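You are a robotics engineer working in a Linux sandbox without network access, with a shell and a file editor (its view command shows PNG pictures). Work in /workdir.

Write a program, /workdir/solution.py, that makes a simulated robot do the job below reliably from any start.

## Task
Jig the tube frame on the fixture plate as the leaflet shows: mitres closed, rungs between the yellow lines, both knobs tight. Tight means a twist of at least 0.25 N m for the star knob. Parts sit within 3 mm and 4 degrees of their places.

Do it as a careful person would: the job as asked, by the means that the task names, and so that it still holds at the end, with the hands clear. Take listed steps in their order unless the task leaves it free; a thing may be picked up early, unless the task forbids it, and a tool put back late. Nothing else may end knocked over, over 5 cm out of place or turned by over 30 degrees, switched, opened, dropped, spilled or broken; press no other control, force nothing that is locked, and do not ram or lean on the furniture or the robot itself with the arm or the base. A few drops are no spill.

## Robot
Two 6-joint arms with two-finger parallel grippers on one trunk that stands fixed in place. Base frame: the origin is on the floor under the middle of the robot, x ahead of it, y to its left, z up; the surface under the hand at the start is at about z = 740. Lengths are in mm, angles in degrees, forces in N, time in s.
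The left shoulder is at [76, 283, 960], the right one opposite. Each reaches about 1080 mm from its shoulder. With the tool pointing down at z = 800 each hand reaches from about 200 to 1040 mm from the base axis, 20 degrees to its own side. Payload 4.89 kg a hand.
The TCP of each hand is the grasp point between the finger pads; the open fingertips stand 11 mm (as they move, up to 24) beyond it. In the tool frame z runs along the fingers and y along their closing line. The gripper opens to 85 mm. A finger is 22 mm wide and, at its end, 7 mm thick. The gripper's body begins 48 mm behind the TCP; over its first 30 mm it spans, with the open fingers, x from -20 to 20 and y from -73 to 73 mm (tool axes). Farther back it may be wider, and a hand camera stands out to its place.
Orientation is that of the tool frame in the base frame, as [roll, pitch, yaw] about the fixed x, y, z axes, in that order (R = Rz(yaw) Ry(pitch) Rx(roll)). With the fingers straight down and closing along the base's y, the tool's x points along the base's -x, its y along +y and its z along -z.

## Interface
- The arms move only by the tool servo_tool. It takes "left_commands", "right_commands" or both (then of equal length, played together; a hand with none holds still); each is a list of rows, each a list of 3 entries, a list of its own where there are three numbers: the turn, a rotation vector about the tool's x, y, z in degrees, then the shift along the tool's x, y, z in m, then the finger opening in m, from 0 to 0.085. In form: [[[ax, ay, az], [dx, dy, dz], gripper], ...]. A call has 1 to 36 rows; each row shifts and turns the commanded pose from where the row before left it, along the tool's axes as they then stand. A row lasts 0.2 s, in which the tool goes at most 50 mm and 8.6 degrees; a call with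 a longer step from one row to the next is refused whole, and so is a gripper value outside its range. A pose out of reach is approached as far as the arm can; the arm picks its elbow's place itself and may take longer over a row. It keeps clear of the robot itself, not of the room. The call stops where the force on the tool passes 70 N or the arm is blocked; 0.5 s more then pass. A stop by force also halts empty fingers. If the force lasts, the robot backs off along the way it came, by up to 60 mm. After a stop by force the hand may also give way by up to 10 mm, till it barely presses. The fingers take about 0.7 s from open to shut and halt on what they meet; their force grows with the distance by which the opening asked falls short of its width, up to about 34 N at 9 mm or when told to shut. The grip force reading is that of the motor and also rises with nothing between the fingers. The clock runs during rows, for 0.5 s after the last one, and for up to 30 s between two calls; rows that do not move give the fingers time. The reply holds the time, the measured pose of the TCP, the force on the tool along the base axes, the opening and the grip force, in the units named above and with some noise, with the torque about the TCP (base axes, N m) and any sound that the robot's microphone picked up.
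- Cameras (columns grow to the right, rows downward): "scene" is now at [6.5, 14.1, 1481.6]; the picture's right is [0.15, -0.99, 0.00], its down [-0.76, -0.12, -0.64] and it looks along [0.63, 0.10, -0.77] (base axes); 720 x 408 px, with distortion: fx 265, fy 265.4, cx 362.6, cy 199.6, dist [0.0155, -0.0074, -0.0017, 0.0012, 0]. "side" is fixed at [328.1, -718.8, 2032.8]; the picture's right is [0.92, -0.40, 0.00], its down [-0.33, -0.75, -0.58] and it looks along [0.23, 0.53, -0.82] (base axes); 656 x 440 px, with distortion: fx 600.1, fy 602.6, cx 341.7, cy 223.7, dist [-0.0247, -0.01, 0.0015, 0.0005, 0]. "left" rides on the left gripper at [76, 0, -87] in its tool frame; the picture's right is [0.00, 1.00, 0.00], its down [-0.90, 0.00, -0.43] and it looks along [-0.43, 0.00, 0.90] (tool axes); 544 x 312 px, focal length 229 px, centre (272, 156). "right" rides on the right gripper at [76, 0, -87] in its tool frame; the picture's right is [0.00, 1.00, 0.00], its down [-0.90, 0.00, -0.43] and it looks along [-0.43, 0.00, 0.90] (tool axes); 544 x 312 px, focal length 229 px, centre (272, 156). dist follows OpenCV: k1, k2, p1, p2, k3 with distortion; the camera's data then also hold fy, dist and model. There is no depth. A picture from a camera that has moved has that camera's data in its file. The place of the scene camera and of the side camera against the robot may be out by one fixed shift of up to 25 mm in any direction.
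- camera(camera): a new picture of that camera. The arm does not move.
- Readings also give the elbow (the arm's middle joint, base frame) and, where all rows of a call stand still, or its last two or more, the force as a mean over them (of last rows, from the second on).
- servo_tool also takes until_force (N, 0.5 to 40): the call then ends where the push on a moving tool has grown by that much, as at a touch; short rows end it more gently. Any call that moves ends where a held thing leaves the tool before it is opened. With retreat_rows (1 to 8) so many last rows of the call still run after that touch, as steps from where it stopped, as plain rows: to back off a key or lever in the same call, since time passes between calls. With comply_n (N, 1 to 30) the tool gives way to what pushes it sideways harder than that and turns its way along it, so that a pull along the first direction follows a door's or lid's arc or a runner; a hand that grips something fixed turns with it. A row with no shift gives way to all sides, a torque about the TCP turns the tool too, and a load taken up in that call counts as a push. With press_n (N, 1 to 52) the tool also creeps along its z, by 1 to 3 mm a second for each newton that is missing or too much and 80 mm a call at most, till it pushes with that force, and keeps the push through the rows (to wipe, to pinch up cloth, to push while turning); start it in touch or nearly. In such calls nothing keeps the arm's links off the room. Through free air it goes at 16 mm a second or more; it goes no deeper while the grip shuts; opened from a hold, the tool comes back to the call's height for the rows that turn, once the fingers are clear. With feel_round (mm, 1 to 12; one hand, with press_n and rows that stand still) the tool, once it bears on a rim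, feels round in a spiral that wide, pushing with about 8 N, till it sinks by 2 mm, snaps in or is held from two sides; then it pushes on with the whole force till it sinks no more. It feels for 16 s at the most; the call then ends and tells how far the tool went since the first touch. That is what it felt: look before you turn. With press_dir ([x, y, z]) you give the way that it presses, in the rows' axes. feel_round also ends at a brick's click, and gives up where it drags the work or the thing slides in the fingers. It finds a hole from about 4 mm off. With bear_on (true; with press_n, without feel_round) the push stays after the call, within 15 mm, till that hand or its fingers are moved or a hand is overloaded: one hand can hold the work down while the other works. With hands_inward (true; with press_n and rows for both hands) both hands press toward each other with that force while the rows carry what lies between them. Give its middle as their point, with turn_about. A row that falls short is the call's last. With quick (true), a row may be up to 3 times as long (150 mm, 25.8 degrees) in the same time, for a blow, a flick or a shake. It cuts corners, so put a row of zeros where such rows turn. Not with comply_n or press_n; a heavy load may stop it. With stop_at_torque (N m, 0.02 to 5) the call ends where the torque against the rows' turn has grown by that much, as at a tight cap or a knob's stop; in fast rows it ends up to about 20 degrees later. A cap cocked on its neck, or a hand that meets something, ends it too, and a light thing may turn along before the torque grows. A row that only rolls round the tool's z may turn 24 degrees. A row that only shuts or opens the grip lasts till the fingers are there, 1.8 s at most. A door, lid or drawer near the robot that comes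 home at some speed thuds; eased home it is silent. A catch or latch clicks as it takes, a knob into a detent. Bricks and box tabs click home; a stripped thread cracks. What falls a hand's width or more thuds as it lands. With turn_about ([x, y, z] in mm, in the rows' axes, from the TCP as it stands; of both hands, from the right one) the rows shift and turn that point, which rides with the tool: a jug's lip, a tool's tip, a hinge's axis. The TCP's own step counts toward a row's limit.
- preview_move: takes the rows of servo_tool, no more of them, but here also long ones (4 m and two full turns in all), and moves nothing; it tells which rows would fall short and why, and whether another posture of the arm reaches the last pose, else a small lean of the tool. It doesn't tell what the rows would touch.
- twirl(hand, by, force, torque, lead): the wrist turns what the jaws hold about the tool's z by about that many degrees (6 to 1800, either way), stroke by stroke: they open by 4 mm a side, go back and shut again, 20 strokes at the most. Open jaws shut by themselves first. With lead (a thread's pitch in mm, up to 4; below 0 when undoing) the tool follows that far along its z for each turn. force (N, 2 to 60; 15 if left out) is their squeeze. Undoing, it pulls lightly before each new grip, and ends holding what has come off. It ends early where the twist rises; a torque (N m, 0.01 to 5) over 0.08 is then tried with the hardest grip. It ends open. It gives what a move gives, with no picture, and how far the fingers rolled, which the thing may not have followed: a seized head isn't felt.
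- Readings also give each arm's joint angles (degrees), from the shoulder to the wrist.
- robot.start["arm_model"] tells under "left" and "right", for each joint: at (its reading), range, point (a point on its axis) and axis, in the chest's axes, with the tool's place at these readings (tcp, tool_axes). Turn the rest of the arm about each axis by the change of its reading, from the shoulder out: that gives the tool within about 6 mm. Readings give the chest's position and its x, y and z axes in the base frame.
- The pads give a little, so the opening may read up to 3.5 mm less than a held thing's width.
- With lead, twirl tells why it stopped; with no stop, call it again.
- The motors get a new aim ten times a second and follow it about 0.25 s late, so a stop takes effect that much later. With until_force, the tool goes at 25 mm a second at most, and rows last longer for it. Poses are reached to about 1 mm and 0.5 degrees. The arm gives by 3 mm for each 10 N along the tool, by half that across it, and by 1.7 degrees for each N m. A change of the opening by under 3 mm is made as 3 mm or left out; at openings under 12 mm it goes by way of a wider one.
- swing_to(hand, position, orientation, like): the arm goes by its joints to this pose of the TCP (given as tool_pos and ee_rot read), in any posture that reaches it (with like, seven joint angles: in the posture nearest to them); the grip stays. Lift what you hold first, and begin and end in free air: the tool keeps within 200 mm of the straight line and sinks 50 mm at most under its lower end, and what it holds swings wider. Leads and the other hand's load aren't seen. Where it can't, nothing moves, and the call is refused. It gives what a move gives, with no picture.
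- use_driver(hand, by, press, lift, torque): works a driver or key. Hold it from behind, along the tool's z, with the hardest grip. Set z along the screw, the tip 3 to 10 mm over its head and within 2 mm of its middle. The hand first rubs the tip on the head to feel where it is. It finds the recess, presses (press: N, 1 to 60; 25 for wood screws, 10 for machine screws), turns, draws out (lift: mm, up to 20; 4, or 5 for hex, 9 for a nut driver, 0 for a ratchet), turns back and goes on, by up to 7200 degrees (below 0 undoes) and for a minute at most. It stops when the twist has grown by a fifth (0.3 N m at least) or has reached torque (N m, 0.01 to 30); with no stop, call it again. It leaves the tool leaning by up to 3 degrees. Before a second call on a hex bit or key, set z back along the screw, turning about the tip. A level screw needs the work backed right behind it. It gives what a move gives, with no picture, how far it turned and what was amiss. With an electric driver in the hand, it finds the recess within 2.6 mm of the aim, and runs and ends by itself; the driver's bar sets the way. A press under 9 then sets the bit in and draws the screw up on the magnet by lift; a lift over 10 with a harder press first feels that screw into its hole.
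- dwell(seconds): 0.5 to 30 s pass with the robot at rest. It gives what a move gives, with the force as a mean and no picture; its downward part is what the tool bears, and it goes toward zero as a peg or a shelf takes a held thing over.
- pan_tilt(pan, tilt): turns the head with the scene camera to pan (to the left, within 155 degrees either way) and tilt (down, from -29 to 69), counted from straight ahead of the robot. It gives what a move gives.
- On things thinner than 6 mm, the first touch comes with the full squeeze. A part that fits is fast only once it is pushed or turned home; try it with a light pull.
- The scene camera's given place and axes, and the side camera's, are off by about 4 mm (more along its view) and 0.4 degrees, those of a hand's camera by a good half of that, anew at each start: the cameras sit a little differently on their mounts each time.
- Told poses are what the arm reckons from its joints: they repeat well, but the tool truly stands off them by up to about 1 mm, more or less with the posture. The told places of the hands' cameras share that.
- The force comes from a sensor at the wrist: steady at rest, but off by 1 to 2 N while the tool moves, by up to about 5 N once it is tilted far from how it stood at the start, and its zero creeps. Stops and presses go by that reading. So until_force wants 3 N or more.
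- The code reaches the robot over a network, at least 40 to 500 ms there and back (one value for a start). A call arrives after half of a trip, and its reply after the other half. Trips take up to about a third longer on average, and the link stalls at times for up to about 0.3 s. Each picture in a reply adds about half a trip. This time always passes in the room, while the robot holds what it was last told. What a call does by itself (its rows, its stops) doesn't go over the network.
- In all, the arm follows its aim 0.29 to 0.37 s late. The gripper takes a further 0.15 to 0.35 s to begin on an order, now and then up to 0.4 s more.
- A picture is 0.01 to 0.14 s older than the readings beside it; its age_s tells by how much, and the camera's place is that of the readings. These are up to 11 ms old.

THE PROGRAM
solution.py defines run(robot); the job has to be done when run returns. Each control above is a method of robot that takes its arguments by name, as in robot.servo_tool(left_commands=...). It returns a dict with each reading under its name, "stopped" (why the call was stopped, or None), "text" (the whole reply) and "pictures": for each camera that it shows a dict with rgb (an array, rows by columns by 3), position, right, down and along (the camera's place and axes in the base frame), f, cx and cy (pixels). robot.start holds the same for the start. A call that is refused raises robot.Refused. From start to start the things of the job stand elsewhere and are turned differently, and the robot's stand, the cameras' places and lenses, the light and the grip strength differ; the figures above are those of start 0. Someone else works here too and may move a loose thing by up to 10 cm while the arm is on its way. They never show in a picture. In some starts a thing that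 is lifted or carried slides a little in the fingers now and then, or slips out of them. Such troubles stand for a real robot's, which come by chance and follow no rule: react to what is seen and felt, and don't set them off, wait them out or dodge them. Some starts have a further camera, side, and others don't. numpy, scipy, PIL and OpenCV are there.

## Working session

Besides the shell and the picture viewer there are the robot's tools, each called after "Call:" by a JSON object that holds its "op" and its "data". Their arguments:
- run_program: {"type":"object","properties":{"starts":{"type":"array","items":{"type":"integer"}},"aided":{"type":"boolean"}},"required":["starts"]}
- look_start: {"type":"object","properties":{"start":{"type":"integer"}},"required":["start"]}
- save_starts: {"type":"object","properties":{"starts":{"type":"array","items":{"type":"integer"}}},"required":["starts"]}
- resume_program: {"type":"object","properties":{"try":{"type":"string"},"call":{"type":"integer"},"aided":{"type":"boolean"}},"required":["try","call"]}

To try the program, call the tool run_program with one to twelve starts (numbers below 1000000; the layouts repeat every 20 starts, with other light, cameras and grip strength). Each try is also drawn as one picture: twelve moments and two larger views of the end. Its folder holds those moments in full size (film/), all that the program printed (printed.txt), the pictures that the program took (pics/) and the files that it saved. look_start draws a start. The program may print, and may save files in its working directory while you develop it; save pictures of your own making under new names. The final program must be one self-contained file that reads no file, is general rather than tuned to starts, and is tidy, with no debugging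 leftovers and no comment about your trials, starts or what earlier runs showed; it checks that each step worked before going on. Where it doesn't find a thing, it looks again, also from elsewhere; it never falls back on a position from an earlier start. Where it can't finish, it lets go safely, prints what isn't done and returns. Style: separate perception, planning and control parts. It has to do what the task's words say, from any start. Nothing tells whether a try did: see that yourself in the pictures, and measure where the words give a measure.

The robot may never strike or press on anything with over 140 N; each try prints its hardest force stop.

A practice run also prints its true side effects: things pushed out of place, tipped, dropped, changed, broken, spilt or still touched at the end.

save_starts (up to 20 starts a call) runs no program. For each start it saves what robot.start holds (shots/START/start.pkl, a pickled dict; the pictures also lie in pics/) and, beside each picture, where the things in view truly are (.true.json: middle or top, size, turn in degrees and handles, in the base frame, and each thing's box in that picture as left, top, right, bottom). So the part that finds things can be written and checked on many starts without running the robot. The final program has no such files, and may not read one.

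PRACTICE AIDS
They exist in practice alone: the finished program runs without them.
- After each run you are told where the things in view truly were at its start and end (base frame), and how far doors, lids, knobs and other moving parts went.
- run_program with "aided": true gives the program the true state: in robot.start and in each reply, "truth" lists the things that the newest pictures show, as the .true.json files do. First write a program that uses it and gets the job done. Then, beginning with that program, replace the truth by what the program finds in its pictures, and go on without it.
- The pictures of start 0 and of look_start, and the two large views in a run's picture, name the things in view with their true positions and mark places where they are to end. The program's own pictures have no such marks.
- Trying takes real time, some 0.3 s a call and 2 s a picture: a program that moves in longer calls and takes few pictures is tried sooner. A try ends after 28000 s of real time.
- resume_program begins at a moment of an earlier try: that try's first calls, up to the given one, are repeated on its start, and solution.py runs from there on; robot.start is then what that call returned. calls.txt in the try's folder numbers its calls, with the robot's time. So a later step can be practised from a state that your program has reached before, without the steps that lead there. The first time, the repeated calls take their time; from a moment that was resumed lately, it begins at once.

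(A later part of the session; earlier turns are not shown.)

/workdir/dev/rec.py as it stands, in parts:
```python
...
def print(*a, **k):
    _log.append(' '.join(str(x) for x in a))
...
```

Call:
{"op": "run_program", "data": {"starts": [210,211,212,213,214,215,216,217,218,219]}}

```text
start 210: the program ran to its end; ended at 1004 s after 338 calls; force stops 0; side effects: none; picture: runs/046_start210/film.png
truly, at the start (base frame, mm): corner stop middle [662.0, -158.0, 756.0], turned -102.0 degrees; corner stop middle [553.0, -175.0, 756.0], turned -100.0 degrees; corner stop middle [761.0, -174.0, 756.0], turned 90.0 degrees; corner stop middle [704.0, -320.0, 756.0], turned 85.0 degrees; long mitred tube middle [786.0, 361.0, 752.0], turned 0.0 degrees; short mitred tube middle [663.0, 453.0, 752.0], turned -177.0 degrees; square-cut rung middle [888.0, 470.0, 752.0], turned -5.0 degrees; red clamp bar middle [896.0, 199.0, 746.0], turned -90.0 degrees; long mitred tube middle [765.0, 407.0, 752.0], turned 0.0 degrees; short mitred tube middle [613.0, 553.0, 752.0], turned 19.0 degrees; square-cut rung middle [895.0, 565.0, 752.0], turned 21.0 degrees; red clamp bar middle [891.0, 7.0, 746.0], turned -88.0 degrees; star knob middle [881.0, -187.0, 753.0], turned -59.0 degrees; star knob middle [964.0, -288.0, 753.0], turned -69.0 degrees
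truly, at the end (base frame, mm): corner stop middle [650.0, 250.0, 766.0], turned 90.0 degrees; corner stop middle [800.0, -50.0, 766.0], turned -90.0 degrees; corner stop middle [800.0, 250.0, 766.0], turned 0.0 degrees; corner stop middle [650.0, -50.0, 766.0], turned -180.0 degrees; long mitred tube middle [801.0, 100.0, 774.0], turned 90.0 degrees; short mitred tube middle [725.0, 249.0, 774.0], turned 180.0 degrees; square-cut rung middle [725.0, 49.0, 774.0], turned 0.0 degrees; red clamp bar middle [724.0, 0.0, 793.0], turned 0.0 degrees; long mitred tube middle [649.0, 101.0, 774.0], turned -90.0 degrees; short mitred tube middle [725.0, -48.0, 774.0], turned 0.0 degrees; square-cut rung middle [724.0, 150.0, 774.0], turned 0.0 degrees; red clamp bar middle [724.0, 200.0, 793.0], turned 0.0 degrees; star knob middle [725.0, 0.0, 812.0], turned -101.0 degrees; star knob middle [725.0, 200.0, 812.0], turned -107.0 degrees
Looking again, as the long tube has left the fingers.
The frame is jigged and both knobs are tight.

start 211: the program ran to its end; ended at 980 s after 330 calls; force stops 0; side effects: none; picture: runs/046_start211/film.png
truly, at the start (base frame, mm): corner stop middle [419.0, -115.0, 756.0], turned -155.0 degrees; corner stop middle [912.0, -230.0, 756.0], turned -35.0 degrees; corner stop middle [925.0, -373.0, 756.0], turned -151.0 degrees; corner stop middle [584.0, -301.0, 756.0], turned 45.0 degrees; long mitred tube middle [698.0, 301.0, 752.0], turned 1.0 degrees; short mitred tube middle [581.0, 421.0, 752.0], turned -3.0 degrees; square-cut rung middle [807.0, 418.0, 752.0], turned 9.0 degrees; red clamp bar middle [867.0, 126.0, 746.0], turned -89.0 degrees; long mitred tube middle [779.0, 357.0, 752.0],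 turned -2.0 degrees; short mitred tube middle [541.0, 500.0, 752.0], turned 4.0 degrees; square-cut rung middle [882.0, 488.0, 752.0], turned 4.0 degrees; red clamp bar middle [838.0, -76.0, 746.0], turned -89.0 degrees; star knob middle [749.0, -276.0, 753.0], turned -2.0 degrees; star knob middle [824.0, -307.0, 753.0], turned -91.0 degrees
truly, at the end (base frame, mm): corner stop middle [600.0, -100.0, 766.0], turned 180.0 degrees; corner stop middle [750.0, 200.0, 766.0], turned 0.0 degrees; corner stop middle [600.0, 200.0, 766.0], turned 90.0 degrees; corner stop middle [750.0, -100.0, 766.0], turned -90.0 degrees; long mitred tube middle [751.0, 50.0, 774.0], turned 90.0 degrees; short mitred tube middle [675.0, -98.0, 774.0], turned 0.0 degrees; square-cut rung middle [676.0, 0.0, 774.0], turned 0.0 degrees; red clamp bar middle [675.0, -50.0, 793.0], turned 0.0 degrees; long mitred tube middle [599.0, 50.0, 774.0], turned -90.0 degrees; short mitred tube middle [675.0, 199.0, 774.0], turned 180.0 degrees; square-cut rung middle [675.0, 99.0, 774.0], turned 0.0 degrees; red clamp bar middle [675.0, 150.0, 793.0], turned 180.0 degrees; star knob middle [675.0, 150.0, 812.0], turned 17.0 degrees; star knob middle [675.0, -50.0, 812.0], turned -103.0 degrees
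Looking again, as the grip missed.
The frame is jigged and both knobs are tight.

start 212: the program ran to its end; ended at 1130 s after 343 calls; force stops 0; side effects: none; picture: runs/046_start212/film.png
truly, at the start (base frame, mm): corner stop middle [517.0, -178.0, 756.0], turned 160.0 degrees; corner stop middle [513.0, -431.0, 756.0], turned 175.0 degrees; corner stop middle [634.0, -310.0, 756.0], turned -4.0 degrees; corner stop middle [631.0, -431.0, 756.0], turned 12.0 degrees; long mitred tube middle [750.0, 210.0, 752.0], turned 1.0 degrees; short mitred tube middle [663.0, 316.0, 752.0], turned -9.0 degrees; square-cut rung middle [896.0, 306.0, 752.0], turned 0.0 degrees; red clamp bar middle [917.0, 11.0, 746.0], turned -91.0 degrees; long mitred tube middle [770.0, 262.0, 752.0], turned 0.0 degrees; short mitred tube middle [630.0, 381.0, 752.0], turned -2.0 degrees; square-cut rung middle [896.0, 404.0, 752.0], turned 29.0 degrees; red clamp bar middle [903.0, -195.0, 746.0], turned -99.0 degrees; star knob middle [745.0, -395.0, 753.0], turned 39.0 degrees; star knob middle [1017.0, -411.0, 753.0], turned -19.0 degrees
truly, at the end (base frame, mm): corner stop middle [800.0, -200.0, 766.0], turned -90.0 degrees; corner stop middle [650.0, -200.0, 766.0], turned -180.0 degrees; corner stop middle [800.0, 100.0, 766.0], turned 0.0 degrees; corner stop middle [650.0, 100.0, 766.0], turned 90.0 degrees; long mitred tube middle [801.0, -49.0, 774.0], turned 90.0 degrees; short mitred tube middle [724.0, 99.0, 774.0], turned 180.0 degrees; square-cut rung middle [724.0, -1.0, 774.0], turned 0.0 degrees; red clamp bar middle [726.0, 50.0, 793.0], turned 0.0 degrees; long mitred tube middle [649.0, -50.0, 774.0], turned -90.0 degrees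; short mitred tube middle [726.0, -199.0, 774.0], turned 0.0 degrees; square-cut rung middle [725.0, -101.0, 774.0], turned 0.0 degrees; red clamp bar middle [725.0, -150.0, 793.0], turned 180.0 degrees; star knob middle [725.0, -150.0, 812.0], turned 15.0 degrees; star knob middle [725.0, 50.0, 812.0], turned -47.0 degrees
The frame is jigged and both knobs are tight.

start 213: the program ran to its end; ended at 989 s after 337 calls; force stops 0; side effects: none; picture: runs/046_start213/film.png
truly, at the start (base frame, mm): corner stop middle [526.0, -317.0, 756.0], turned 67.0 degrees; corner stop middle [597.0, -468.0, 756.0], turned -108.0 degrees; corner stop middle [669.0, -279.0, 756.0], turned -105.0 degrees; corner stop middle [924.0, -365.0, 756.0], turned 43.0 degrees; long mitred tube middle [732.0, 251.0, 752.0], turned 0.0 degrees; short mitred tube middle [579.0, 362.0, 752.0], turned 1.0 degrees; square-cut rung middle [758.0, 351.0, 752.0], turned -10.0 degrees; red clamp bar middle [873.0, 84.0, 746.0], turned -97.0 degrees; long mitred tube middle [748.0, 297.0, 752.0], turned 0.0 degrees; short mitred tube middle [619.0, 412.0, 752.0], turned 1.0 degrees; square-cut rung middle [919.0, 421.0, 752.0], turned -34.0 degrees; red clamp bar middle [877.0, -163.0, 746.0], turned 96.0 degrees; star knob middle [762.0, -287.0, 753.0], turned -99.0 degrees; star knob middle [748.0, -402.0, 753.0], turned 155.0 degrees
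truly, at the end (base frame, mm): corner stop middle [600.0, 150.0, 766.0], turned 90.0 degrees; corner stop middle [750.0, -150.0, 766.0], turned -90.0 degrees; corner stop middle [600.0, -150.0, 766.0], turned -180.0 degrees; corner stop middle [750.0, 150.0, 766.0], turned 0.0 degrees; long mitred tube middle [599.0, 0.0, 774.0], turned -90.0 degrees; short mitred tube middle [675.0, -149.0, 774.0], turned 0.0 degrees; square-cut rung middle [675.0, -50.0, 774.0], turned 0.0 degrees; red clamp bar middle [675.0, 100.0, 793.0], turned 0.0 degrees; long mitred tube middle [751.0, 0.0, 774.0], turned 90.0 degrees; short mitred tube middle [675.0, 149.0, 774.0], turned 180.0 degrees; square-cut rung middle [675.0, 50.0, 774.0], turned -180.0 degrees; red clamp bar middle [674.0, -100.0, 793.0], turned 0.0 degrees; star knob middle [675.0, -100.0, 812.0], turned -101.0 degrees; star knob middle [675.0, 100.0, 812.0], turned 133.0 degrees
Looking again, as the corner stop has left the fingers.
The frame is jigged and both knobs are tight.

start 214: the program ran to its end; ended at 993 s after 312 calls; force stops 0; side effects: none; picture: runs/046_start214/film.png
truly, at the start (base frame, mm): corner stop middle [858.0, -392.0, 756.0], turned -10.0 degrees; corner stop middle [532.0, -363.0, 756.0], turned -44.0 degrees; corner stop middle [910.0, -248.0, 756.0], turned 160.0 degrees; corner stop middle [679.0, -359.0, 756.0], turned -86.0 degrees; long mitred tube middle [724.0, 361.0, 752.0], turned 1.0 degrees; short mitred tube middle [624.0, 474.0, 752.0], turned 1.0 degrees; square-cut rung middle [823.0, 464.0, 752.0], turned -3.0 degrees; red clamp bar middle [851.0, 242.0, 746.0], turned -106.0 degrees; long mitred tube middle [649.0, 412.0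, 752.0], turned -2.0 degrees; short mitred tube middle [583.0, 555.0, 752.0], turned -7.0 degrees; square-cut rung middle [842.0, 531.0, 752.0], turned 13.0 degrees; red clamp bar middle [842.0, -13.0, 746.0], turned -80.0 degrees; star knob middle [746.0, -203.0, 753.0], turned 10.0 degrees; star knob middle [777.0, -308.0, 753.0], turned -83.0 degrees
truly, at the end (base frame, mm): corner stop middle [750.0, 250.0, 766.0], turned 0.0 degrees; corner stop middle [600.0, 250.0, 766.0], turned 90.0 degrees; corner stop middle [600.0, -50.0, 766.0], turned -180.0 degrees; corner stop middle [750.0, -50.0, 766.0], turned -90.0 degrees; long mitred tube middle [751.0, 100.0, 774.0], turned 90.0 degrees; short mitred tube middle [675.0, -49.0, 774.0], turned 0.0 degrees; square-cut rung middle [676.0, 51.0, 774.0], turned 0.0 degrees; red clamp bar middle [676.0, 0.0, 793.0], turned -180.0 degrees; long mitred tube middle [599.0, 99.0, 774.0], turned -90.0 degrees; short mitred tube middle [675.0, 249.0, 774.0], turned -180.0 degrees; square-cut rung middle [674.0, 149.0, 774.0], turned 0.0 degrees; red clamp bar middle [675.0, 200.0, 793.0], turned 0.0 degrees; star knob middle [675.0, 200.0, 812.0], turned 27.0 degrees; star knob middle [675.0, 0.0, 812.0], turned -92.0 degrees
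The frame is jigged and both knobs are tight.

start 215: the program ran to its end; ended at 1010 s after 358 calls; force stops 0; side effects: none; picture: runs/046_start215/film.png
truly, at the start (base frame, mm): corner stop middle [724.0, -225.0, 756.0], turned 90.0 degrees; corner stop middle [527.0, -264.0, 756.0], turned -24.0 degrees; corner stop middle [997.0, -226.0, 756.0], turned 87.0 degrees; corner stop middle [744.0, -370.0, 756.0], turned -5.0 degrees; long mitred tube middle [769.0, 284.0, 752.0], turned -2.0 degrees; short mitred tube middle [700.0, 420.0, 752.0], turned -7.0 degrees; square-cut rung middle [890.0, 413.0, 752.0], turned -11.0 degrees; red clamp bar middle [1096.0, 388.0, 746.0], turned -99.0 degrees; long mitred tube middle [788.0, 348.0, 752.0], turned 4.0 degrees; short mitred tube middle [647.0, 504.0, 752.0], turned 17.0 degrees; square-cut rung middle [835.0, 495.0, 752.0], turned 0.0 degrees; red clamp bar middle [947.0, -67.0, 746.0], turned 71.0 degrees; star knob middle [912.0, -224.0, 753.0], turned -103.0 degrees; star knob middle [855.0, -336.0, 753.0], turned -23.0 degrees
truly, at the end (base frame, mm): corner stop middle [700.0, -100.0, 766.0], turned -180.0 degrees; corner stop middle [850.0, -100.0, 766.0], turned -90.0 degrees; corner stop middle [850.0, 200.0, 766.0], turned 0.0 degrees; corner stop middle [700.0, 200.0, 766.0], turned 90.0 degrees; long mitred tube middle [699.0, 50.0, 774.0], turned -90.0 degrees; short mitred tube middle [776.0, 198.0, 774.0], turned -180.0 degrees; square-cut rung middle [775.0, 100.0, 774.0], turned 0.0 degrees; red clamp bar middle [775.0, 150.0, 793.0], turned -180.0 degrees; long mitred tube middle [851.0, 49.0, 774.0], turned 90.0 degrees; short mitred tube middle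 [775.0, -99.0, 774.0], turned 0.0 degrees; square-cut rung middle [775.0, 0.0, 774.0], turned 0.0 degrees; red clamp bar middle [775.0, -49.0, 793.0], turned 0.0 degrees; star knob middle [775.0, 150.0, 812.0], turned -95.0 degrees; star knob middle [775.0, -50.0, 812.0], turned -32.0 degrees
Looking again, as the fingers met something.
The frame is jigged and both knobs are tight.

start 216: the program ran to its end; ended at 1124 s after 417 calls; force stops 0; side effects: none; picture: runs/046_start216/film.png
truly, at the start (base frame, mm): corner stop middle [552.0, -338.0, 756.0], turned -112.0 degrees; corner stop middle [671.0, -382.0, 756.0], turned -121.0 degrees; corner stop middle [809.0, -258.0, 756.0], turned -114.0 degrees; corner stop middle [819.0, -429.0, 756.0], turned 127.0 degrees; long mitred tube middle [808.0, 245.0, 752.0], turned 6.0 degrees; short mitred tube middle [705.0, 368.0, 752.0], turned 3.0 degrees; square-cut rung middle [946.0, 374.0, 752.0], turned -5.0 degrees; red clamp bar middle [952.0, 89.0, 746.0], turned -98.0 degrees; long mitred tube middle [803.0, 308.0, 752.0], turned -1.0 degrees; short mitred tube middle [685.0, 428.0, 752.0], turned 2.0 degrees; square-cut rung middle [888.0, 440.0, 752.0], turned 1.0 degrees; red clamp bar middle [948.0, -120.0, 746.0], turned -82.0 degrees; star knob middle [951.0, -268.0, 753.0], turned 15.0 degrees; star knob middle [1051.0, -268.0, 753.0], turned 71.0 degrees
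truly, at the end (base frame, mm): corner stop middle [700.0, 150.0, 766.0], turned 90.0 degrees; corner stop middle [850.0, 150.0, 766.0], turned 0.0 degrees; corner stop middle [850.0, -150.0, 766.0], turned -90.0 degrees; corner stop middle [700.0, -150.0, 766.0], turned -180.0 degrees; long mitred tube middle [699.0, 0.0, 774.0], turned -90.0 degrees; short mitred tube middle [775.0, -149.0, 774.0], turned 0.0 degrees; square-cut rung middle [774.0, 51.0, 774.0], turned 0.0 degrees; red clamp bar middle [776.0, 100.0, 793.0], turned 0.0 degrees; long mitred tube middle [851.0, 0.0, 774.0], turned 90.0 degrees; short mitred tube middle [775.0, 149.0, 774.0], turned -180.0 degrees; square-cut rung middle [775.0, -50.0, 774.0], turned 0.0 degrees; red clamp bar middle [776.0, -100.0, 793.0], turned -180.0 degrees; star knob middle [775.0, -100.0, 812.0], turned -40.0 degrees; star knob middle [775.0, 100.0, 812.0], turned 76.0 degrees
Looking again, as the grip missed.
Looking again, as the short tube has left the fingers.
The frame is jigged and both knobs are tight.

start 217: the program ran to its end; ended at 981 s after 327 calls; force stops 0; side effects: none; picture: runs/046_start217/film.png
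truly, at the start (base frame, mm): corner stop middle [716.0, -478.0, 756.0], turned -71.0 degrees; corner stop middle [531.0, -339.0, 756.0], turned -145.0 degrees; corner stop middle [685.0, -295.0, 756.0], turned -51.0 degrees; corner stop middle [974.0, -329.0, 756.0], turned -155.0 degrees; long mitred tube middle [733.0, 242.0, 752.0], turned -4.0 degrees; short mitred tube middle [603.0, 370.0, 752.0], turned -6.0 degrees; square-cut rung middle [845.0, 360.0, 752.0], turned -3.0 degrees; red clamp bar middle [842.0, 106.0, 746.0], turned -104.0 degrees; long mitred tube middle [684.0, 311.0, 752.0], turned 1.0 degrees; short mitred tube middle [626.0, 431.0, 752.0], turned 4.0 degrees; square-cut rung middle [852.0, 440.0, 752.0], turned -31.0 degrees; red clamp bar middle [844.0, -105.0, 746.0], turned -71.0 degrees; star knob middle [801.0, -266.0, 753.0], turned -113.0 degrees; star knob middle [866.0, -368.0, 753.0], turned -86.0 degrees
truly, at the end (base frame, mm): corner stop middle [750.0, -150.0, 766.0], turned -90.0 degrees; corner stop middle [600.0, -150.0, 766.0], turned -180.0 degrees; corner stop middle [600.0, 151.0, 766.0], turned 90.0 degrees; corner stop middle [750.0, 151.0, 766.0], turned 0.0 degrees; long mitred tube middle [751.0, 0.0, 774.0], turned 90.0 degrees; short mitred tube middle [675.0, 149.0, 774.0], turned -180.0 degrees; square-cut rung middle [675.0, -50.0, 774.0], turned 0.0 degrees; red clamp bar middle [674.0, 100.0, 793.0], turned -180.0 degrees; long mitred tube middle [599.0, 0.0, 774.0], turned -90.0 degrees; short mitred tube middle [675.0, -149.0, 774.0], turned 0.0 degrees; square-cut rung middle [675.0, 50.0, 774.0], turned 0.0 degrees; red clamp bar middle [674.0, -100.0, 793.0], turned 0.0 degrees; star knob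 middle [675.0, -100.0, 812.0], turned -161.0 degrees; star knob middle [675.0, 100.0, 812.0], turned -94.0 degrees
Looking again, as the long tube has shifted in the fingers.
The frame is jigged and both knobs are tight.

start 218: the program ran to its end; ended at 1112 s after 352 calls; force stops 0; side effects: none; picture: runs/046_start218/film.png
truly, at the start (base frame, mm): corner stop middle [480.0, -199.0, 756.0], turned 72.0 degrees; corner stop middle [552.0, -497.0, 756.0], turned -156.0 degrees; corner stop middle [715.0, -259.0, 756.0], turned 20.0 degrees; corner stop middle [678.0, -461.0, 756.0], turned 50.0 degrees; long mitred tube middle [687.0, 247.0, 752.0], turned 4.0 degrees; short mitred tube middle [640.0, 377.0, 752.0], turned 0.0 degrees; square-cut rung middle [812.0, 376.0, 752.0], turned 1.0 degrees; red clamp bar middle [853.0, 86.0, 746.0], turned -91.0 degrees; long mitred tube middle [691.0, 311.0, 752.0], turned 3.0 degrees; short mitred tube middle [635.0, 470.0, 752.0], turned 15.0 degrees; square-cut rung middle [826.0, 447.0, 752.0], turned -10.0 degrees; red clamp bar middle [855.0, -151.0, 746.0], turned 100.0 degrees; star knob middle [835.0, -280.0, 753.0], turned -84.0 degrees; star knob middle [840.0, -365.0, 753.0], turned -160.0 degrees
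truly, at the end (base frame, mm): corner stop middle [600.0, 151.0, 766.0], turned 90.0 degrees; corner stop middle [600.0, -150.0, 766.0], turned -180.0 degrees; corner stop middle [750.0, 150.0, 766.0], turned 0.0 degrees; corner stop middle [750.0, -150.0, 766.0], turned -90.0 degrees; long mitred tube middle [599.0, 0.0, 774.0], turned -90.0 degrees; short mitred tube middle [675.0, 149.0, 774.0], turned 180.0 degrees; square-cut rung middle [676.0, -49.0, 774.0], turned 0.0 degrees; red clamp bar middle [676.0, 100.0, 793.0], turned 0.0 degrees; long mitred tube middle [751.0, 1.0, 774.0], turned 90.0 degrees; short mitred tube middle [675.0, -149.0, 774.0], turned 0.0 degrees; square-cut rung middle [675.0, 50.0, 774.0], turned 0.0 degrees; red clamp bar middle [675.0, -100.0, 793.0], turned 0.0 degrees; star knob middle [675.0, 100.0, 812.0], turned -108.0 degrees; star knob middle [675.0, -100.0, 812.0], turned -165.0 degrees
Looking again, as the corner stop has left the fingers.
Looking again, as the long tube has left the fingers.
The frame is jigged and both knobs are tight.

start 219: the program ran to its end; ended at 1024 s after 335 calls; force stops 0; side effects: none; picture: runs/046_start219/film.png
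truly, at the start (base frame, mm): corner stop middle [564.0, -326.0, 756.0], turned -63.0 degrees; corner stop middle [1009.0, -388.0, 756.0], turned -88.0 degrees; corner stop middle [932.0, -485.0, 756.0], turned 96.0 degrees; corner stop middle [725.0, -365.0, 756.0], turned 107.0 degrees; long mitred tube middle [692.0, 199.0, 752.0], turned 4.0 degrees; short mitred tube middle [690.0, 314.0, 752.0], turned 0.0 degrees; square-cut rung middle [872.0, 314.0, 752.0], turned 0.0 degrees; red clamp bar middle [898.0, 61.0, 746.0], turned -87.0 degrees; long mitred tube middle [779.0, 266.0, 752.0], turned 2.0 degrees; short mitred tube middle [695.0, 422.0, 752.0], turned -161.0 degrees; square-cut rung middle [905.0, 405.0, 752.0], turned 19.0 degrees; red clamp bar middle [891.0, -130.0, 746.0], turned -87.0 degrees; star knob middle [843.0, -290.0, 753.0], turned -66.0 degrees; star knob middle [923.0, -389.0, 753.0], turned -83.0 degrees
truly, at the end (base frame, mm): corner stop middle [650.0, 100.0, 766.0], turned 90.0 degrees; corner stop middle [800.0, 100.0, 766.0], turned 0.0 degrees; corner stop middle [800.0, -200.0, 766.0], turned -90.0 degrees; corner stop middle [650.0, -200.0, 766.0], turned -180.0 degrees; long mitred tube middle [801.0, -50.0, 774.0], turned 90.0 degrees; short mitred tube middle [724.0, 99.0, 774.0], turned 180.0 degrees; square-cut rung middle [724.0, -100.0, 774.0], turned 0.0 degrees; red clamp bar middle [726.0, 49.0, 793.0], turned 0.0 degrees; long mitred tube middle [649.0, -50.0, 774.0], turned -90.0 degrees; short mitred tube middle [725.0, -199.0, 774.0], turned 0.0 degrees; square-cut rung middle [725.0, -1.0, 774.0], turned 0.0 degrees; red clamp bar middle [725.0, -150.0, 793.0], turned 180.0 degrees; star knob middle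 [725.0, -150.0, 812.0], turned -167.0 degrees; star knob middle [725.0, 50.0, 812.0], turned -96.0 degrees
Looking again, as the fingers met something.
The frame is jigged and both knobs are tight.
```

View /workdir/runs/046_start216/film.png

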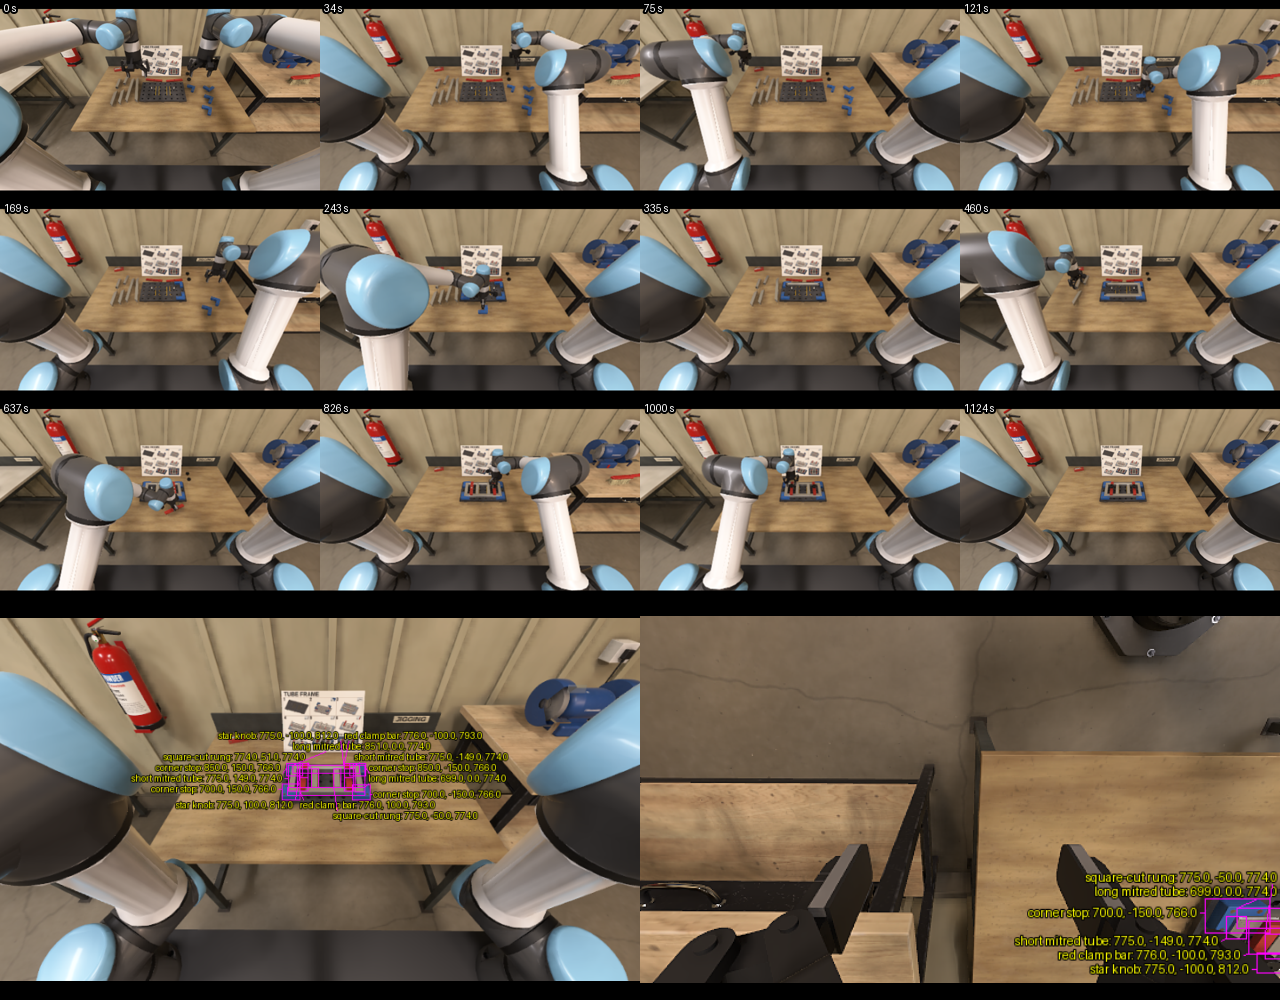

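```bash
cd /workdir && ls runs/046_start216; grep -h twirl runs/046_start216/calls.txt | cut -c1-300; tail -3 runs/046_start216/calls.txt | cut -c1-300
```

```text
calls.txt
film
film.png
pics
printed.txt
solution.py
364 760.3 s twirl
365 826.2 s twirl
366 863.6 s twirl
403 1000.5 s twirl
404 1065.2 s twirl
405 1102.2 s twirl
415 1117.4 s camera
416 1119.1 s servo_tool
417 1124.4 s servo_tool
```

Call:
{"op": "run_program", "data": {"starts": [220,221,222,223,224,225,226,227,228,229]}}

```text
start 220: the program ran to its end; ended at 1030 s after 345 calls; force stops 0; side effects: none; picture: runs/047_start220/film.png
truly, at the start (base frame, mm): corner stop middle [460.0, -152.0, 756.0], turned 140.0 degrees; corner stop middle [803.0, -384.0, 756.0], turned 123.0 degrees; corner stop middle [674.0, -358.0, 756.0], turned -150.0 degrees; corner stop middle [697.0, -221.0, 756.0], turned -77.0 degrees; long mitred tube middle [618.0, 286.0, 752.0], turned 3.0 degrees; short mitred tube middle [569.0, 422.0, 752.0], turned 3.0 degrees; square-cut rung middle [807.0, 421.0, 752.0], turned 9.0 degrees; red clamp bar middle [859.0, 147.0, 746.0], turned -94.0 degrees; long mitred tube middle [731.0, 359.0, 752.0], turned -4.0 degrees; short mitred tube middle [643.0, 518.0, 752.0], turned -14.0 degrees; square-cut rung middle [881.0, 484.0, 752.0], turned -13.0 degrees; red clamp bar middle [845.0, -55.0, 746.0], turned -90.0 degrees; star knob middle [783.0, -170.0, 753.0], turned -22.0 degrees; star knob middle [796.0, -268.0, 753.0], turned 60.0 degrees
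truly, at the end (base frame, mm): corner stop middle [600.0, -100.0, 766.0], turned -180.0 degrees; corner stop middle [600.0, 200.0, 766.0], turned 90.0 degrees; corner stop middle [750.0, -100.0, 766.0], turned -90.0 degrees; corner stop middle [750.0, 200.0, 766.0], turned 0.0 degrees; long mitred tube middle [599.0, 50.0, 774.0], turned -90.0 degrees; short mitred tube middle [675.0, -99.0, 774.0], turned 0.0 degrees; square-cut rung middle [675.0, -1.0, 774.0], turned 0.0 degrees; red clamp bar middle [675.0, -50.0, 793.0], turned 0.0 degrees; long mitred tube middle [751.0, 50.0, 774.0], turned 90.0 degrees; short mitred tube middle [674.0, 199.0, 774.0], turned -180.0 degrees; square-cut rung middle [674.0, 99.0, 774.0], turned 0.0 degrees; red clamp bar middle [675.0, 150.0, 793.0], turned 180.0 degrees; star knob middle [675.0, 150.0, 812.0], turned -102.0 degrees; star knob middle [675.0, -50.0, 812.0], turned 16.0 degrees
The frame is jigged and both knobs are tight.

start 221: the program ran to its end; ended at 1352 s after 418 calls; force stops 0; side effects: none; picture: runs/047_start221/film.png
truly, at the start (base frame, mm): corner stop middle [744.0, -459.0, 756.0], turned 162.0 degrees; corner stop middle [522.0, -329.0, 756.0], turned 23.0 degrees; corner stop middle [734.0, -313.0, 756.0], turned 79.0 degrees; corner stop middle [888.0, -452.0, 756.0], turned 114.0 degrees; long mitred tube middle [798.0, 305.0, 752.0], turned -1.0 degrees; short mitred tube middle [730.0, 412.0, 752.0], turned 4.0 degrees; square-cut rung middle [971.0, 405.0, 752.0], turned -4.0 degrees; red clamp bar middle [956.0, 133.0, 746.0], turned -95.0 degrees; long mitred tube middle [866.0, 355.0, 752.0], turned -2.0 degrees; short mitred tube middle [743.0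, 518.0, 752.0], turned 4.0 degrees; square-cut rung middle [906.0, 491.0, 752.0], turned -29.0 degrees; red clamp bar middle [933.0, -80.0, 746.0], turned -96.0 degrees; star knob middle [964.0, -217.0, 753.0], turned -124.0 degrees; star knob middle [852.0, -220.0, 753.0], turned -69.0 degrees
truly, at the end (base frame, mm): corner stop middle [850.0, -100.0, 766.0], turned -90.0 degrees; corner stop middle [850.0, 200.0, 766.0], turned 0.0 degrees; corner stop middle [700.0, -100.0, 766.0], turned -180.0 degrees; corner stop middle [700.0, 200.0, 766.0], turned 90.0 degrees; long mitred tube middle [851.0, 49.0, 774.0], turned 90.0 degrees; short mitred tube middle [775.0, -99.0, 774.0], turned 0.0 degrees; square-cut rung middle [775.0, 100.0, 774.0], turned -180.0 degrees; red clamp bar middle [774.0, -49.0, 793.0], turned 0.0 degrees; long mitred tube middle [699.0, 50.0, 774.0], turned -90.0 degrees; short mitred tube middle [775.0, 199.0, 774.0], turned 180.0 degrees; square-cut rung middle [775.0, 0.0, 774.0], turned 0.0 degrees; red clamp bar middle [774.0, 150.0, 793.0], turned -180.0 degrees; star knob middle [775.0, 150.0, 812.0], turned -156.0 degrees; star knob middle [775.0, -50.0, 812.0], turned -92.0 degrees
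Looking again, as the grip missed.
Looking again, as the corner stop has left the fingers.
The frame is jigged and both knobs are tight.

start 222: the program ran to its end; ended at 982 s after 336 calls; force stops 0; side effects: none; picture: runs/047_start222/film.png
truly, at the start (base frame, mm): corner stop middle [435.0, -32.0, 756.0], turned 1.0 degrees; corner stop middle [441.0, -253.0, 756.0], turned -116.0 degrees; corner stop middle [558.0, -153.0, 756.0], turned 162.0 degrees; corner stop middle [620.0, -275.0, 756.0], turned 168.0 degrees; long mitred tube middle [694.0, 347.0, 752.0], turned -1.0 degrees; short mitred tube middle [654.0, 455.0, 752.0], turned -1.0 degrees; square-cut rung middle [835.0, 462.0, 752.0], turned -1.0 degrees; red clamp bar middle [842.0, 211.0, 746.0], turned -88.0 degrees; long mitred tube middle [657.0, 402.0, 752.0], turned 2.0 degrees; short mitred tube middle [601.0, 555.0, 752.0], turned 30.0 degrees; square-cut rung middle [860.0, 544.0, 752.0], turned -14.0 degrees; red clamp bar middle [842.0, -16.0, 746.0], turned -85.0 degrees; star knob middle [710.0, -139.0, 753.0], turned -59.0 degrees; star knob middle [900.0, -323.0, 753.0], turned 141.0 degrees
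truly, at the end (base frame, mm): corner stop middle [750.0, 250.0, 766.0], turned 0.0 degrees; corner stop middle [600.0, 250.0, 766.0], turned 90.0 degrees; corner stop middle [750.0, -50.0, 766.0], turned -90.0 degrees; corner stop middle [600.0, -50.0, 766.0], turned -180.0 degrees; long mitred tube middle [751.0, 100.0, 774.0], turned 90.0 degrees; short mitred tube middle [676.0, 249.0, 774.0], turned -180.0 degrees; square-cut rung middle [674.0, 50.0, 774.0], turned 0.0 degrees; red clamp bar middle [675.0, 0.0, 793.0], turned 0.0 degrees; long mitred tube middle [599.0, 101.0, 774.0], turned -90.0 degrees; short mitred tube middle [674.0, -48.0, 774.0], turned 0.0 degrees; square-cut rung middle [675.0, 150.0, 774.0], turned 0.0 degrees; red clamp bar middle [675.0, 200.0, 793.0], turned -180.0 degrees; star knob middle [675.0, 0.0, 812.0], turned -158.0 degrees; star knob middle [675.0, 200.0, 812.0], turned 138.0 degrees
Looking again, as the corner stop has left the fingers.
Looking again, as the corner stop has left the fingers.
The frame is jigged and both knobs are tight.

start 223: the program ran to its end; ended at 1046 s after 354 calls; force stops 0; side effects: none; picture: runs/047_start223/film.png
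truly, at the start (base frame, mm): corner stop middle [641.0, -261.0, 756.0], turned -136.0 degrees; corner stop middle [543.0, -431.0, 756.0], turned -8.0 degrees; corner stop middle [780.0, -223.0, 756.0], turned -47.0 degrees; corner stop middle [750.0, -416.0, 756.0], turned 159.0 degrees; long mitred tube middle [733.0, 286.0, 752.0], turned 4.0 degrees; short mitred tube middle [692.0, 412.0, 752.0], turned 2.0 degrees; square-cut rung middle [926.0, 411.0, 752.0], turned -1.0 degrees; red clamp bar middle [935.0, 159.0, 746.0], turned 92.0 degrees; long mitred tube middle [760.0, 351.0, 752.0], turned 3.0 degrees; short mitred tube middle [649.0, 503.0, 752.0], turned 1.0 degrees; square-cut rung middle [886.0, 531.0, 752.0], turned 25.0 degrees; red clamp bar middle [940.0, -66.0, 746.0], turned -76.0 degrees; star knob middle [872.0, -202.0, 753.0], turned -84.0 degrees; star knob middle [972.0, -338.0, 753.0], turned -26.0 degrees
truly, at the end (base frame, mm): corner stop middle [700.0, 200.0, 766.0], turned 90.0 degrees; corner stop middle [700.0, -100.0, 766.0], turned 180.0 degrees; corner stop middle [850.0, 200.0, 766.0], turned 0.0 degrees; corner stop middle [850.0, -100.0, 766.0], turned -90.0 degrees; long mitred tube middle [699.0, 50.0, 774.0], turned -90.0 degrees; short mitred tube middle [775.0, -99.0, 774.0], turned -1.0 degrees; square-cut rung middle [776.0, 100.0, 774.0], turned 0.0 degrees; red clamp bar middle [775.0, -50.0, 793.0], turned 0.0 degrees; long mitred tube middle [851.0, 50.0, 774.0], turned 90.0 degrees; short mitred tube middle [776.0, 199.0, 774.0], turned -180.0 degrees; square-cut rung middle [775.0, 0.0, 774.0], turned 0.0 degrees; red clamp bar middle [776.0, 150.0, 793.0], turned 0.0 degrees; star knob middle [775.0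, -50.0, 812.0], turned -103.0 degrees; star knob middle [775.0, 150.0, 812.0], turned -36.0 degrees
Looking again, as the grip missed.
The frame is jigged and both knobs are tight.

start 224: the program ran to its end; ended at 1101 s after 371 calls; force stops 0; side effects: none; picture: runs/047_start224/film.png
truly, at the start (base frame, mm): corner stop middle [712.0, -504.0, 756.0], turned 161.0 degrees; corner stop middle [607.0, -468.0, 756.0], turned -85.0 degrees; corner stop middle [469.0, -349.0, 756.0], turned -117.0 degrees; corner stop middle [441.0, -480.0, 756.0], turned 13.0 degrees; long mitred tube middle [767.0, 149.0, 752.0], turned 6.0 degrees; short mitred tube middle [640.0, 264.0, 752.0], turned 0.0 degrees; square-cut rung middle [851.0, 275.0, 752.0], turned 5.0 degrees; red clamp bar middle [854.0, 5.0, 746.0], turned -84.0 degrees; long mitred tube middle [795.0, 217.0, 752.0], turned -2.0 degrees; short mitred tube middle [622.0, 349.0, 752.0], turned 21.0 degrees; square-cut rung middle [889.0, 336.0, 752.0], turned 8.0 degrees; red clamp bar middle [844.0, -197.0, 746.0], turned -87.0 degrees; star knob middle [715.0, -327.0, 753.0], turned -115.0 degrees; star knob middle [841.0, -472.0, 753.0], turned 81.0 degrees
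truly, at the end (base frame, mm): corner stop middle [600.0, -250.0, 766.0], turned -180.0 degrees; corner stop middle [750.0, 51.0, 766.0], turned 0.0 degrees; corner stop middle [750.0, -250.0, 766.0], turned -90.0 degrees; corner stop middle [600.0, 50.0, 766.0], turned 90.0 degrees; long mitred tube middle [751.0, -100.0, 774.0], turned 90.0 degrees; short mitred tube middle [675.0, -249.0, 774.0], turned 0.0 degrees; square-cut rung middle [675.0, -150.0, 774.0], turned 0.0 degrees; red clamp bar middle [675.0, 0.0, 793.0], turned 0.0 degrees; long mitred tube middle [599.0, -100.0, 774.0], turned -90.0 degrees; short mitred tube middle [675.0, 49.0, 774.0], turned 180.0 degrees; square-cut rung middle [675.0, -49.0, 774.0], turned 0.0 degrees; red clamp bar middle [675.0, -200.0, 793.0], turned -180.0 degrees; star knob middle [675.0, 0.0, 812.0], turned -45.0 degrees; star knob middle [675.0, -200.0, 812.0], turned 75.0 degrees
Looking again, as the rung has left the fingers.
The frame is jigged and both knobs are tight.

start 225: the program ran to its end; ended at 1255 s after 401 calls; force stops 0; side effects: none; picture: runs/047_start225/film.png
truly, at the start (base frame, mm): corner stop middle [500.0, -126.0, 756.0], turned 43.0 degrees; corner stop middle [648.0, -183.0, 756.0], turned -27.0 degrees; corner stop middle [991.0, -293.0, 756.0], turned 99.0 degrees; corner stop middle [544.0, -384.0, 756.0], turned 54.0 degrees; long mitred tube middle [797.0, 334.0, 752.0], turned 3.0 degrees; short mitred tube middle [616.0, 476.0, 752.0], turned 2.0 degrees; square-cut rung middle [797.0, 461.0, 752.0], turned -2.0 degrees; red clamp bar middle [858.0, 184.0, 746.0], turned -86.0 degrees; long mitred tube middle [632.0, 402.0, 752.0], turned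 2.0 degrees; short mitred tube middle [596.0, 552.0, 752.0], turned -9.0 degrees; square-cut rung middle [770.0, 580.0, 752.0], turned -16.0 degrees; red clamp bar middle [861.0, -55.0, 746.0], turned -104.0 degrees; star knob middle [748.0, -179.0, 753.0], turned -113.0 degrees; star knob middle [821.0, -259.0, 753.0], turned -57.0 degrees
truly, at the end (base frame, mm): corner stop middle [750.0, -50.0, 766.0], turned -90.0 degrees; corner stop middle [600.0, 250.0, 766.0], turned 90.0 degrees; corner stop middle [750.0, 250.0, 766.0], turned 0.0 degrees; corner stop middle [600.0, -50.0, 766.0], turned -180.0 degrees; long mitred tube middle [599.0, 100.0, 774.0], turned -90.0 degrees; short mitred tube middle [675.0, -49.0, 774.0], turned 0.0 degrees; square-cut rung middle [675.0, 50.0, 774.0], turned 0.0 degrees; red clamp bar middle [675.0, 0.0, 793.0], turned 0.0 degrees; long mitred tube middle [751.0, 100.0, 774.0], turned 90.0 degrees; short mitred tube middle [675.0, 249.0, 774.0], turned 180.0 degrees; square-cut rung middle [675.0, 150.0, 774.0], turned 0.0 degrees; red clamp bar middle [675.0, 200.0, 793.0], turned 180.0 degrees; star knob middle [675.0, 0.0, 812.0], turned -164.0 degrees; star knob middle [675.0, 200.0, 812.0], turned -49.0 degrees
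Looking again, as the corner stop has left the fingers.
Looking again, as the corner stop has left the fingers.
Looking again, as the grip missed.
Looking again, as the short tube has left the fingers.
The frame is jigged and both knobs are tight.

start 226: the program ran to its end; ended at 952 s after 315 calls; force stops 0; side effects: none; picture: runs/047_start226/film.png
truly, at the start (base frame, mm): corner stop middle [596.0, -296.0, 756.0], turned -78.0 degrees; corner stop middle [526.0, -449.0, 756.0], turned -6.0 degrees; corner stop middle [711.0, -325.0, 756.0], turned 74.0 degrees; corner stop middle [753.0, -482.0, 756.0], turned 62.0 degrees; long mitred tube middle [711.0, 186.0, 752.0], turned 4.0 degrees; short mitred tube middle [690.0, 314.0, 752.0], turned 0.0 degrees; square-cut rung middle [953.0, 269.0, 752.0], turned -29.0 degrees; red clamp bar middle [913.0, 64.0, 746.0], turned -89.0 degrees; long mitred tube middle [701.0, 269.0, 752.0], turned 1.0 degrees; short mitred tube middle [612.0, 375.0, 752.0], turned -173.0 degrees; square-cut rung middle [815.0, 451.0, 752.0], turned -179.0 degrees; red clamp bar middle [888.0, -188.0, 746.0], turned -94.0 degrees; star knob middle [904.0, -382.0, 753.0], turned 36.0 degrees; star knob middle [833.0, -334.0, 753.0], turned -132.0 degrees
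truly, at the end (base frame, mm): corner stop middle [800.0, -200.0, 766.0], turned -90.0 degrees; corner stop middle [800.0, 100.0, 766.0], turned 0.0 degrees; corner stop middle [650.0, 100.0, 766.0], turned 90.0 degrees; corner stop middle [650.0, -200.0, 766.0], turned -180.0 degrees; long mitred tube middle [649.0, -50.0, 774.0], turned -90.0 degrees; short mitred tube middle [725.0, 100.0, 774.0], turned 180.0 degrees; square-cut rung middle [725.0, -1.0, 774.0], turned -180.0 degrees; red clamp bar middle [725.0, -150.0, 793.0], turned 0.0 degrees; long mitred tube middle [801.0, -49.0, 774.0], turned 90.0 degrees; short mitred tube middle [725.0, -199.0, 774.0], turned 0.0 degrees; square-cut rung middle [724.0, -101.0, 774.0], turned -180.0 degrees; red clamp bar middle [724.0, 50.0, 793.0], turned 0.0 degrees; star knob middle [725.0, 50.0, 812.0], turned 13.0 degrees; star knob middle [725.0, -150.0, 812.0], turned -163.0 degrees
The frame is jigged and both knobs are tight.

start 227: the program ran to its end; ended at 1225 s after 383 calls; force stops 0; side effects: none; picture: runs/047_start227/film.png
truly, at the start (base frame, mm): corner stop middle [705.0, -352.0, 756.0], turned -134.0 degrees; corner stop middle [476.0, -405.0, 756.0], turned -110.0 degrees; corner stop middle [644.0, -535.0, 756.0], turned -92.0 degrees; corner stop middle [946.0, -405.0, 756.0], turned 31.0 degrees; long mitred tube middle [725.0, 140.0, 752.0], turned 3.0 degrees; short mitred tube middle [620.0, 268.0, 752.0], turned 1.0 degrees; square-cut rung middle [845.0, 268.0, 752.0], turned -1.0 degrees; red clamp bar middle [834.0, 16.0, 746.0], turned -103.0 degrees; long mitred tube middle [771.0, 204.0, 752.0], turned 4.0 degrees; short mitred tube middle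 [700.0, 362.0, 752.0], turned 0.0 degrees; square-cut rung middle [920.0, 330.0, 752.0], turned 1.0 degrees; red clamp bar middle [837.0, -230.0, 746.0], turned -99.0 degrees; star knob middle [807.0, -383.0, 753.0], turned -89.0 degrees; star knob middle [826.0, -463.0, 753.0], turned 93.0 degrees
truly, at the end (base frame, mm): corner stop middle [600.0, -250.0, 766.0], turned 180.0 degrees; corner stop middle [750.0, -250.0, 766.0], turned -90.0 degrees; corner stop middle [600.0, 50.0, 766.0], turned 90.0 degrees; corner stop middle [750.0, 50.0, 766.0], turned 0.0 degrees; long mitred tube middle [599.0, -99.0, 774.0], turned -90.0 degrees; short mitred tube middle [675.0, -248.0, 774.0], turned 0.0 degrees; square-cut rung middle [675.0, -150.0, 774.0], turned 0.0 degrees; red clamp bar middle [674.0, 0.0, 793.0], turned 0.0 degrees; long mitred tube middle [751.0, -100.0, 774.0], turned 90.0 degrees; short mitred tube middle [675.0, 49.0, 774.0], turned 180.0 degrees; square-cut rung middle [675.0, -50.0, 774.0], turned 0.0 degrees; red clamp bar middle [674.0, -199.0, 793.0], turned 0.0 degrees; star knob middle [675.0, 0.0, 812.0], turned -110.0 degrees; star knob middle [675.0, -200.0, 812.0], turned 87.0 degrees
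Looking again, as the corner stop has left the fingers.
Looking again, as the corner stop has left the fingers.
The frame is jigged and both knobs are tight.

start 228: the program ran to its end; ended at 1035 s after 349 calls; force stops 0; side effects: none; picture: runs/047_start228/film.png
truly, at the start (base frame, mm): corner stop middle [656.0, -189.0, 756.0], turned -125.0 degrees; corner stop middle [641.0, -344.0, 756.0], turned 83.0 degrees; corner stop middle [773.0, -227.0, 756.0], turned -76.0 degrees; corner stop middle [772.0, -416.0, 756.0], turned 157.0 degrees; long mitred tube middle [788.0, 286.0, 752.0], turned 2.0 degrees; short mitred tube middle [672.0, 419.0, 752.0], turned 4.0 degrees; square-cut rung middle [948.0, 418.0, 752.0], turned -6.0 degrees; red clamp bar middle [896.0, 140.0, 746.0], turned -86.0 degrees; long mitred tube middle [775.0, 350.0, 752.0], turned 6.0 degrees; short mitred tube middle [671.0, 475.0, 752.0], turned -1.0 degrees; square-cut rung middle [872.0, 500.0, 752.0], turned 31.0 degrees; red clamp bar middle [885.0, -65.0, 746.0], turned -92.0 degrees; star knob middle [865.0, -209.0, 753.0], turned 85.0 degrees; star knob middle [972.0, -342.0, 753.0], turned 125.0 degrees
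truly, at the end (base frame, mm): corner stop middle [650.0, 200.0, 766.0], turned 90.0 degrees; corner stop middle [650.0, -100.0, 766.0], turned 180.0 degrees; corner stop middle [800.0, 200.0, 766.0], turned 0.0 degrees; corner stop middle [800.0, -100.0, 766.0], turned -90.0 degrees; long mitred tube middle [649.0, 50.0, 774.0], turned -90.0 degrees; short mitred tube middle [724.0, -99.0, 774.0], turned 0.0 degrees; square-cut rung middle [725.0, 100.0, 774.0], turned -180.0 degrees; red clamp bar middle [725.0, -50.0, 793.0], turned 0.0 degrees; long mitred tube middle [801.0, 50.0, 774.0], turned 90.0 degrees; short mitred tube middle [725.0, 198.0, 774.0], turned 180.0 degrees; square-cut rung middle [724.0, 0.0, 774.0], turned 0.0 degrees; red clamp bar middle [724.0, 151.0, 793.0], turned 0.0 degrees; star knob middle [725.0, -50.0, 812.0], turned 76.0 degrees; star knob middle [725.0, 150.0, 812.0], turned 143.0 degrees
Looking again, as the corner stop has left the fingers.
The frame is jigged and both knobs are tight.

start 229: the program ran to its end; ended at 956 s after 314 calls; force stops 0; side effects: none; picture: runs/047_start229/film.png
truly, at the start (base frame, mm): corner stop middle [687.0, -275.0, 756.0], turned 124.0 degrees; corner stop middle [674.0, -409.0, 756.0], turned 179.0 degrees; corner stop middle [451.0, -259.0, 756.0], turned -85.0 degrees; corner stop middle [878.0, -384.0, 756.0], turned -176.0 degrees; long mitred tube middle [720.0, 228.0, 752.0], turned 4.0 degrees; short mitred tube middle [581.0, 375.0, 752.0], turned -3.0 degrees; square-cut rung middle [756.0, 371.0, 752.0], turned 9.0 degrees; red clamp bar middle [868.0, 78.0, 746.0], turned -91.0 degrees; long mitred tube middle [710.0, 310.0, 752.0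], turned -2.0 degrees; short mitred tube middle [642.0, 464.0, 752.0], turned -25.0 degrees; square-cut rung middle [894.0, 443.0, 752.0], turned 15.0 degrees; red clamp bar middle [834.0, -109.0, 746.0], turned -97.0 degrees; star knob middle [884.0, -248.0, 753.0], turned -122.0 degrees; star knob middle [826.0, -506.0, 753.0], turned -142.0 degrees; tube frame leaflet middle [1006.0, 31.0, 873.0], turned -91.0 degrees
truly, at the end (base frame, mm): corner stop middle [600.0, 150.0, 766.0], turned 90.0 degrees; corner stop middle [600.0, -150.0, 766.0], turned -180.0 degrees; corner stop middle [750.0, 150.0, 766.0], turned 0.0 degrees; corner stop middle [750.0, -150.0, 766.0], turned -90.0 degrees; long mitred tube middle [599.0, 0.0, 774.0], turned -90.0 degrees; short mitred tube middle [675.0, -149.0, 774.0], turned 0.0 degrees; square-cut rung middle [675.0, -50.0, 774.0], turned 0.0 degrees; red clamp bar middle [675.0, -100.0, 793.0], turned 0.0 degrees; long mitred tube middle [751.0, 0.0, 774.0], turned 90.0 degrees; short mitred tube middle [675.0, 149.0, 774.0], turned 180.0 degrees; square-cut rung middle [675.0, 50.0, 774.0], turned 0.0 degrees; red clamp bar middle [675.0, 101.0, 793.0], turned 0.0 degrees; star knob middle [675.0, 100.0, 812.0], turned -166.0 degrees; star knob middle [675.0, -100.0, 812.0], turned -162.0 degrees
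The frame is jigged and both knobs are tight.
```

```bash
cd /workdir && python3 - <<'E'
import glob,cv2,numpy as np
rows=[]
for r in ('047_start223','047_start225','047_start228'):
    f=sorted(glob.glob(f'runs/{r}/pics/*.png'))[-4:]
    rows.append(np.hstack([cv2.imread(f[0]),cv2.imread(f[2])]))
    print(f)
cv2.imwrite('/tmp/end.png',cv2.resize(np.vstack(rows),None,fx=1.3,fy=1.3,interpolation=cv2.INTER_CUBIC))
E
```

```text
['runs/047_start223/pics/394_left.png', 'runs/047_start223/pics/396_left.png', 'runs/047_start223/pics/398_left.png', 'runs/047_start223/pics/401_left.png']
['runs/047_start225/pics/445_left.png', 'runs/047_start225/pics/447_left.png', 'runs/047_start225/pics/449_left.png', 'runs/047_start225/pics/452_left.png']
['runs/047_start228/pics/389_left.png', 'runs/047_start228/pics/391_left.png', 'runs/047_start228/pics/393_left.png', 'runs/047_start228/pics/396_left.png']
```

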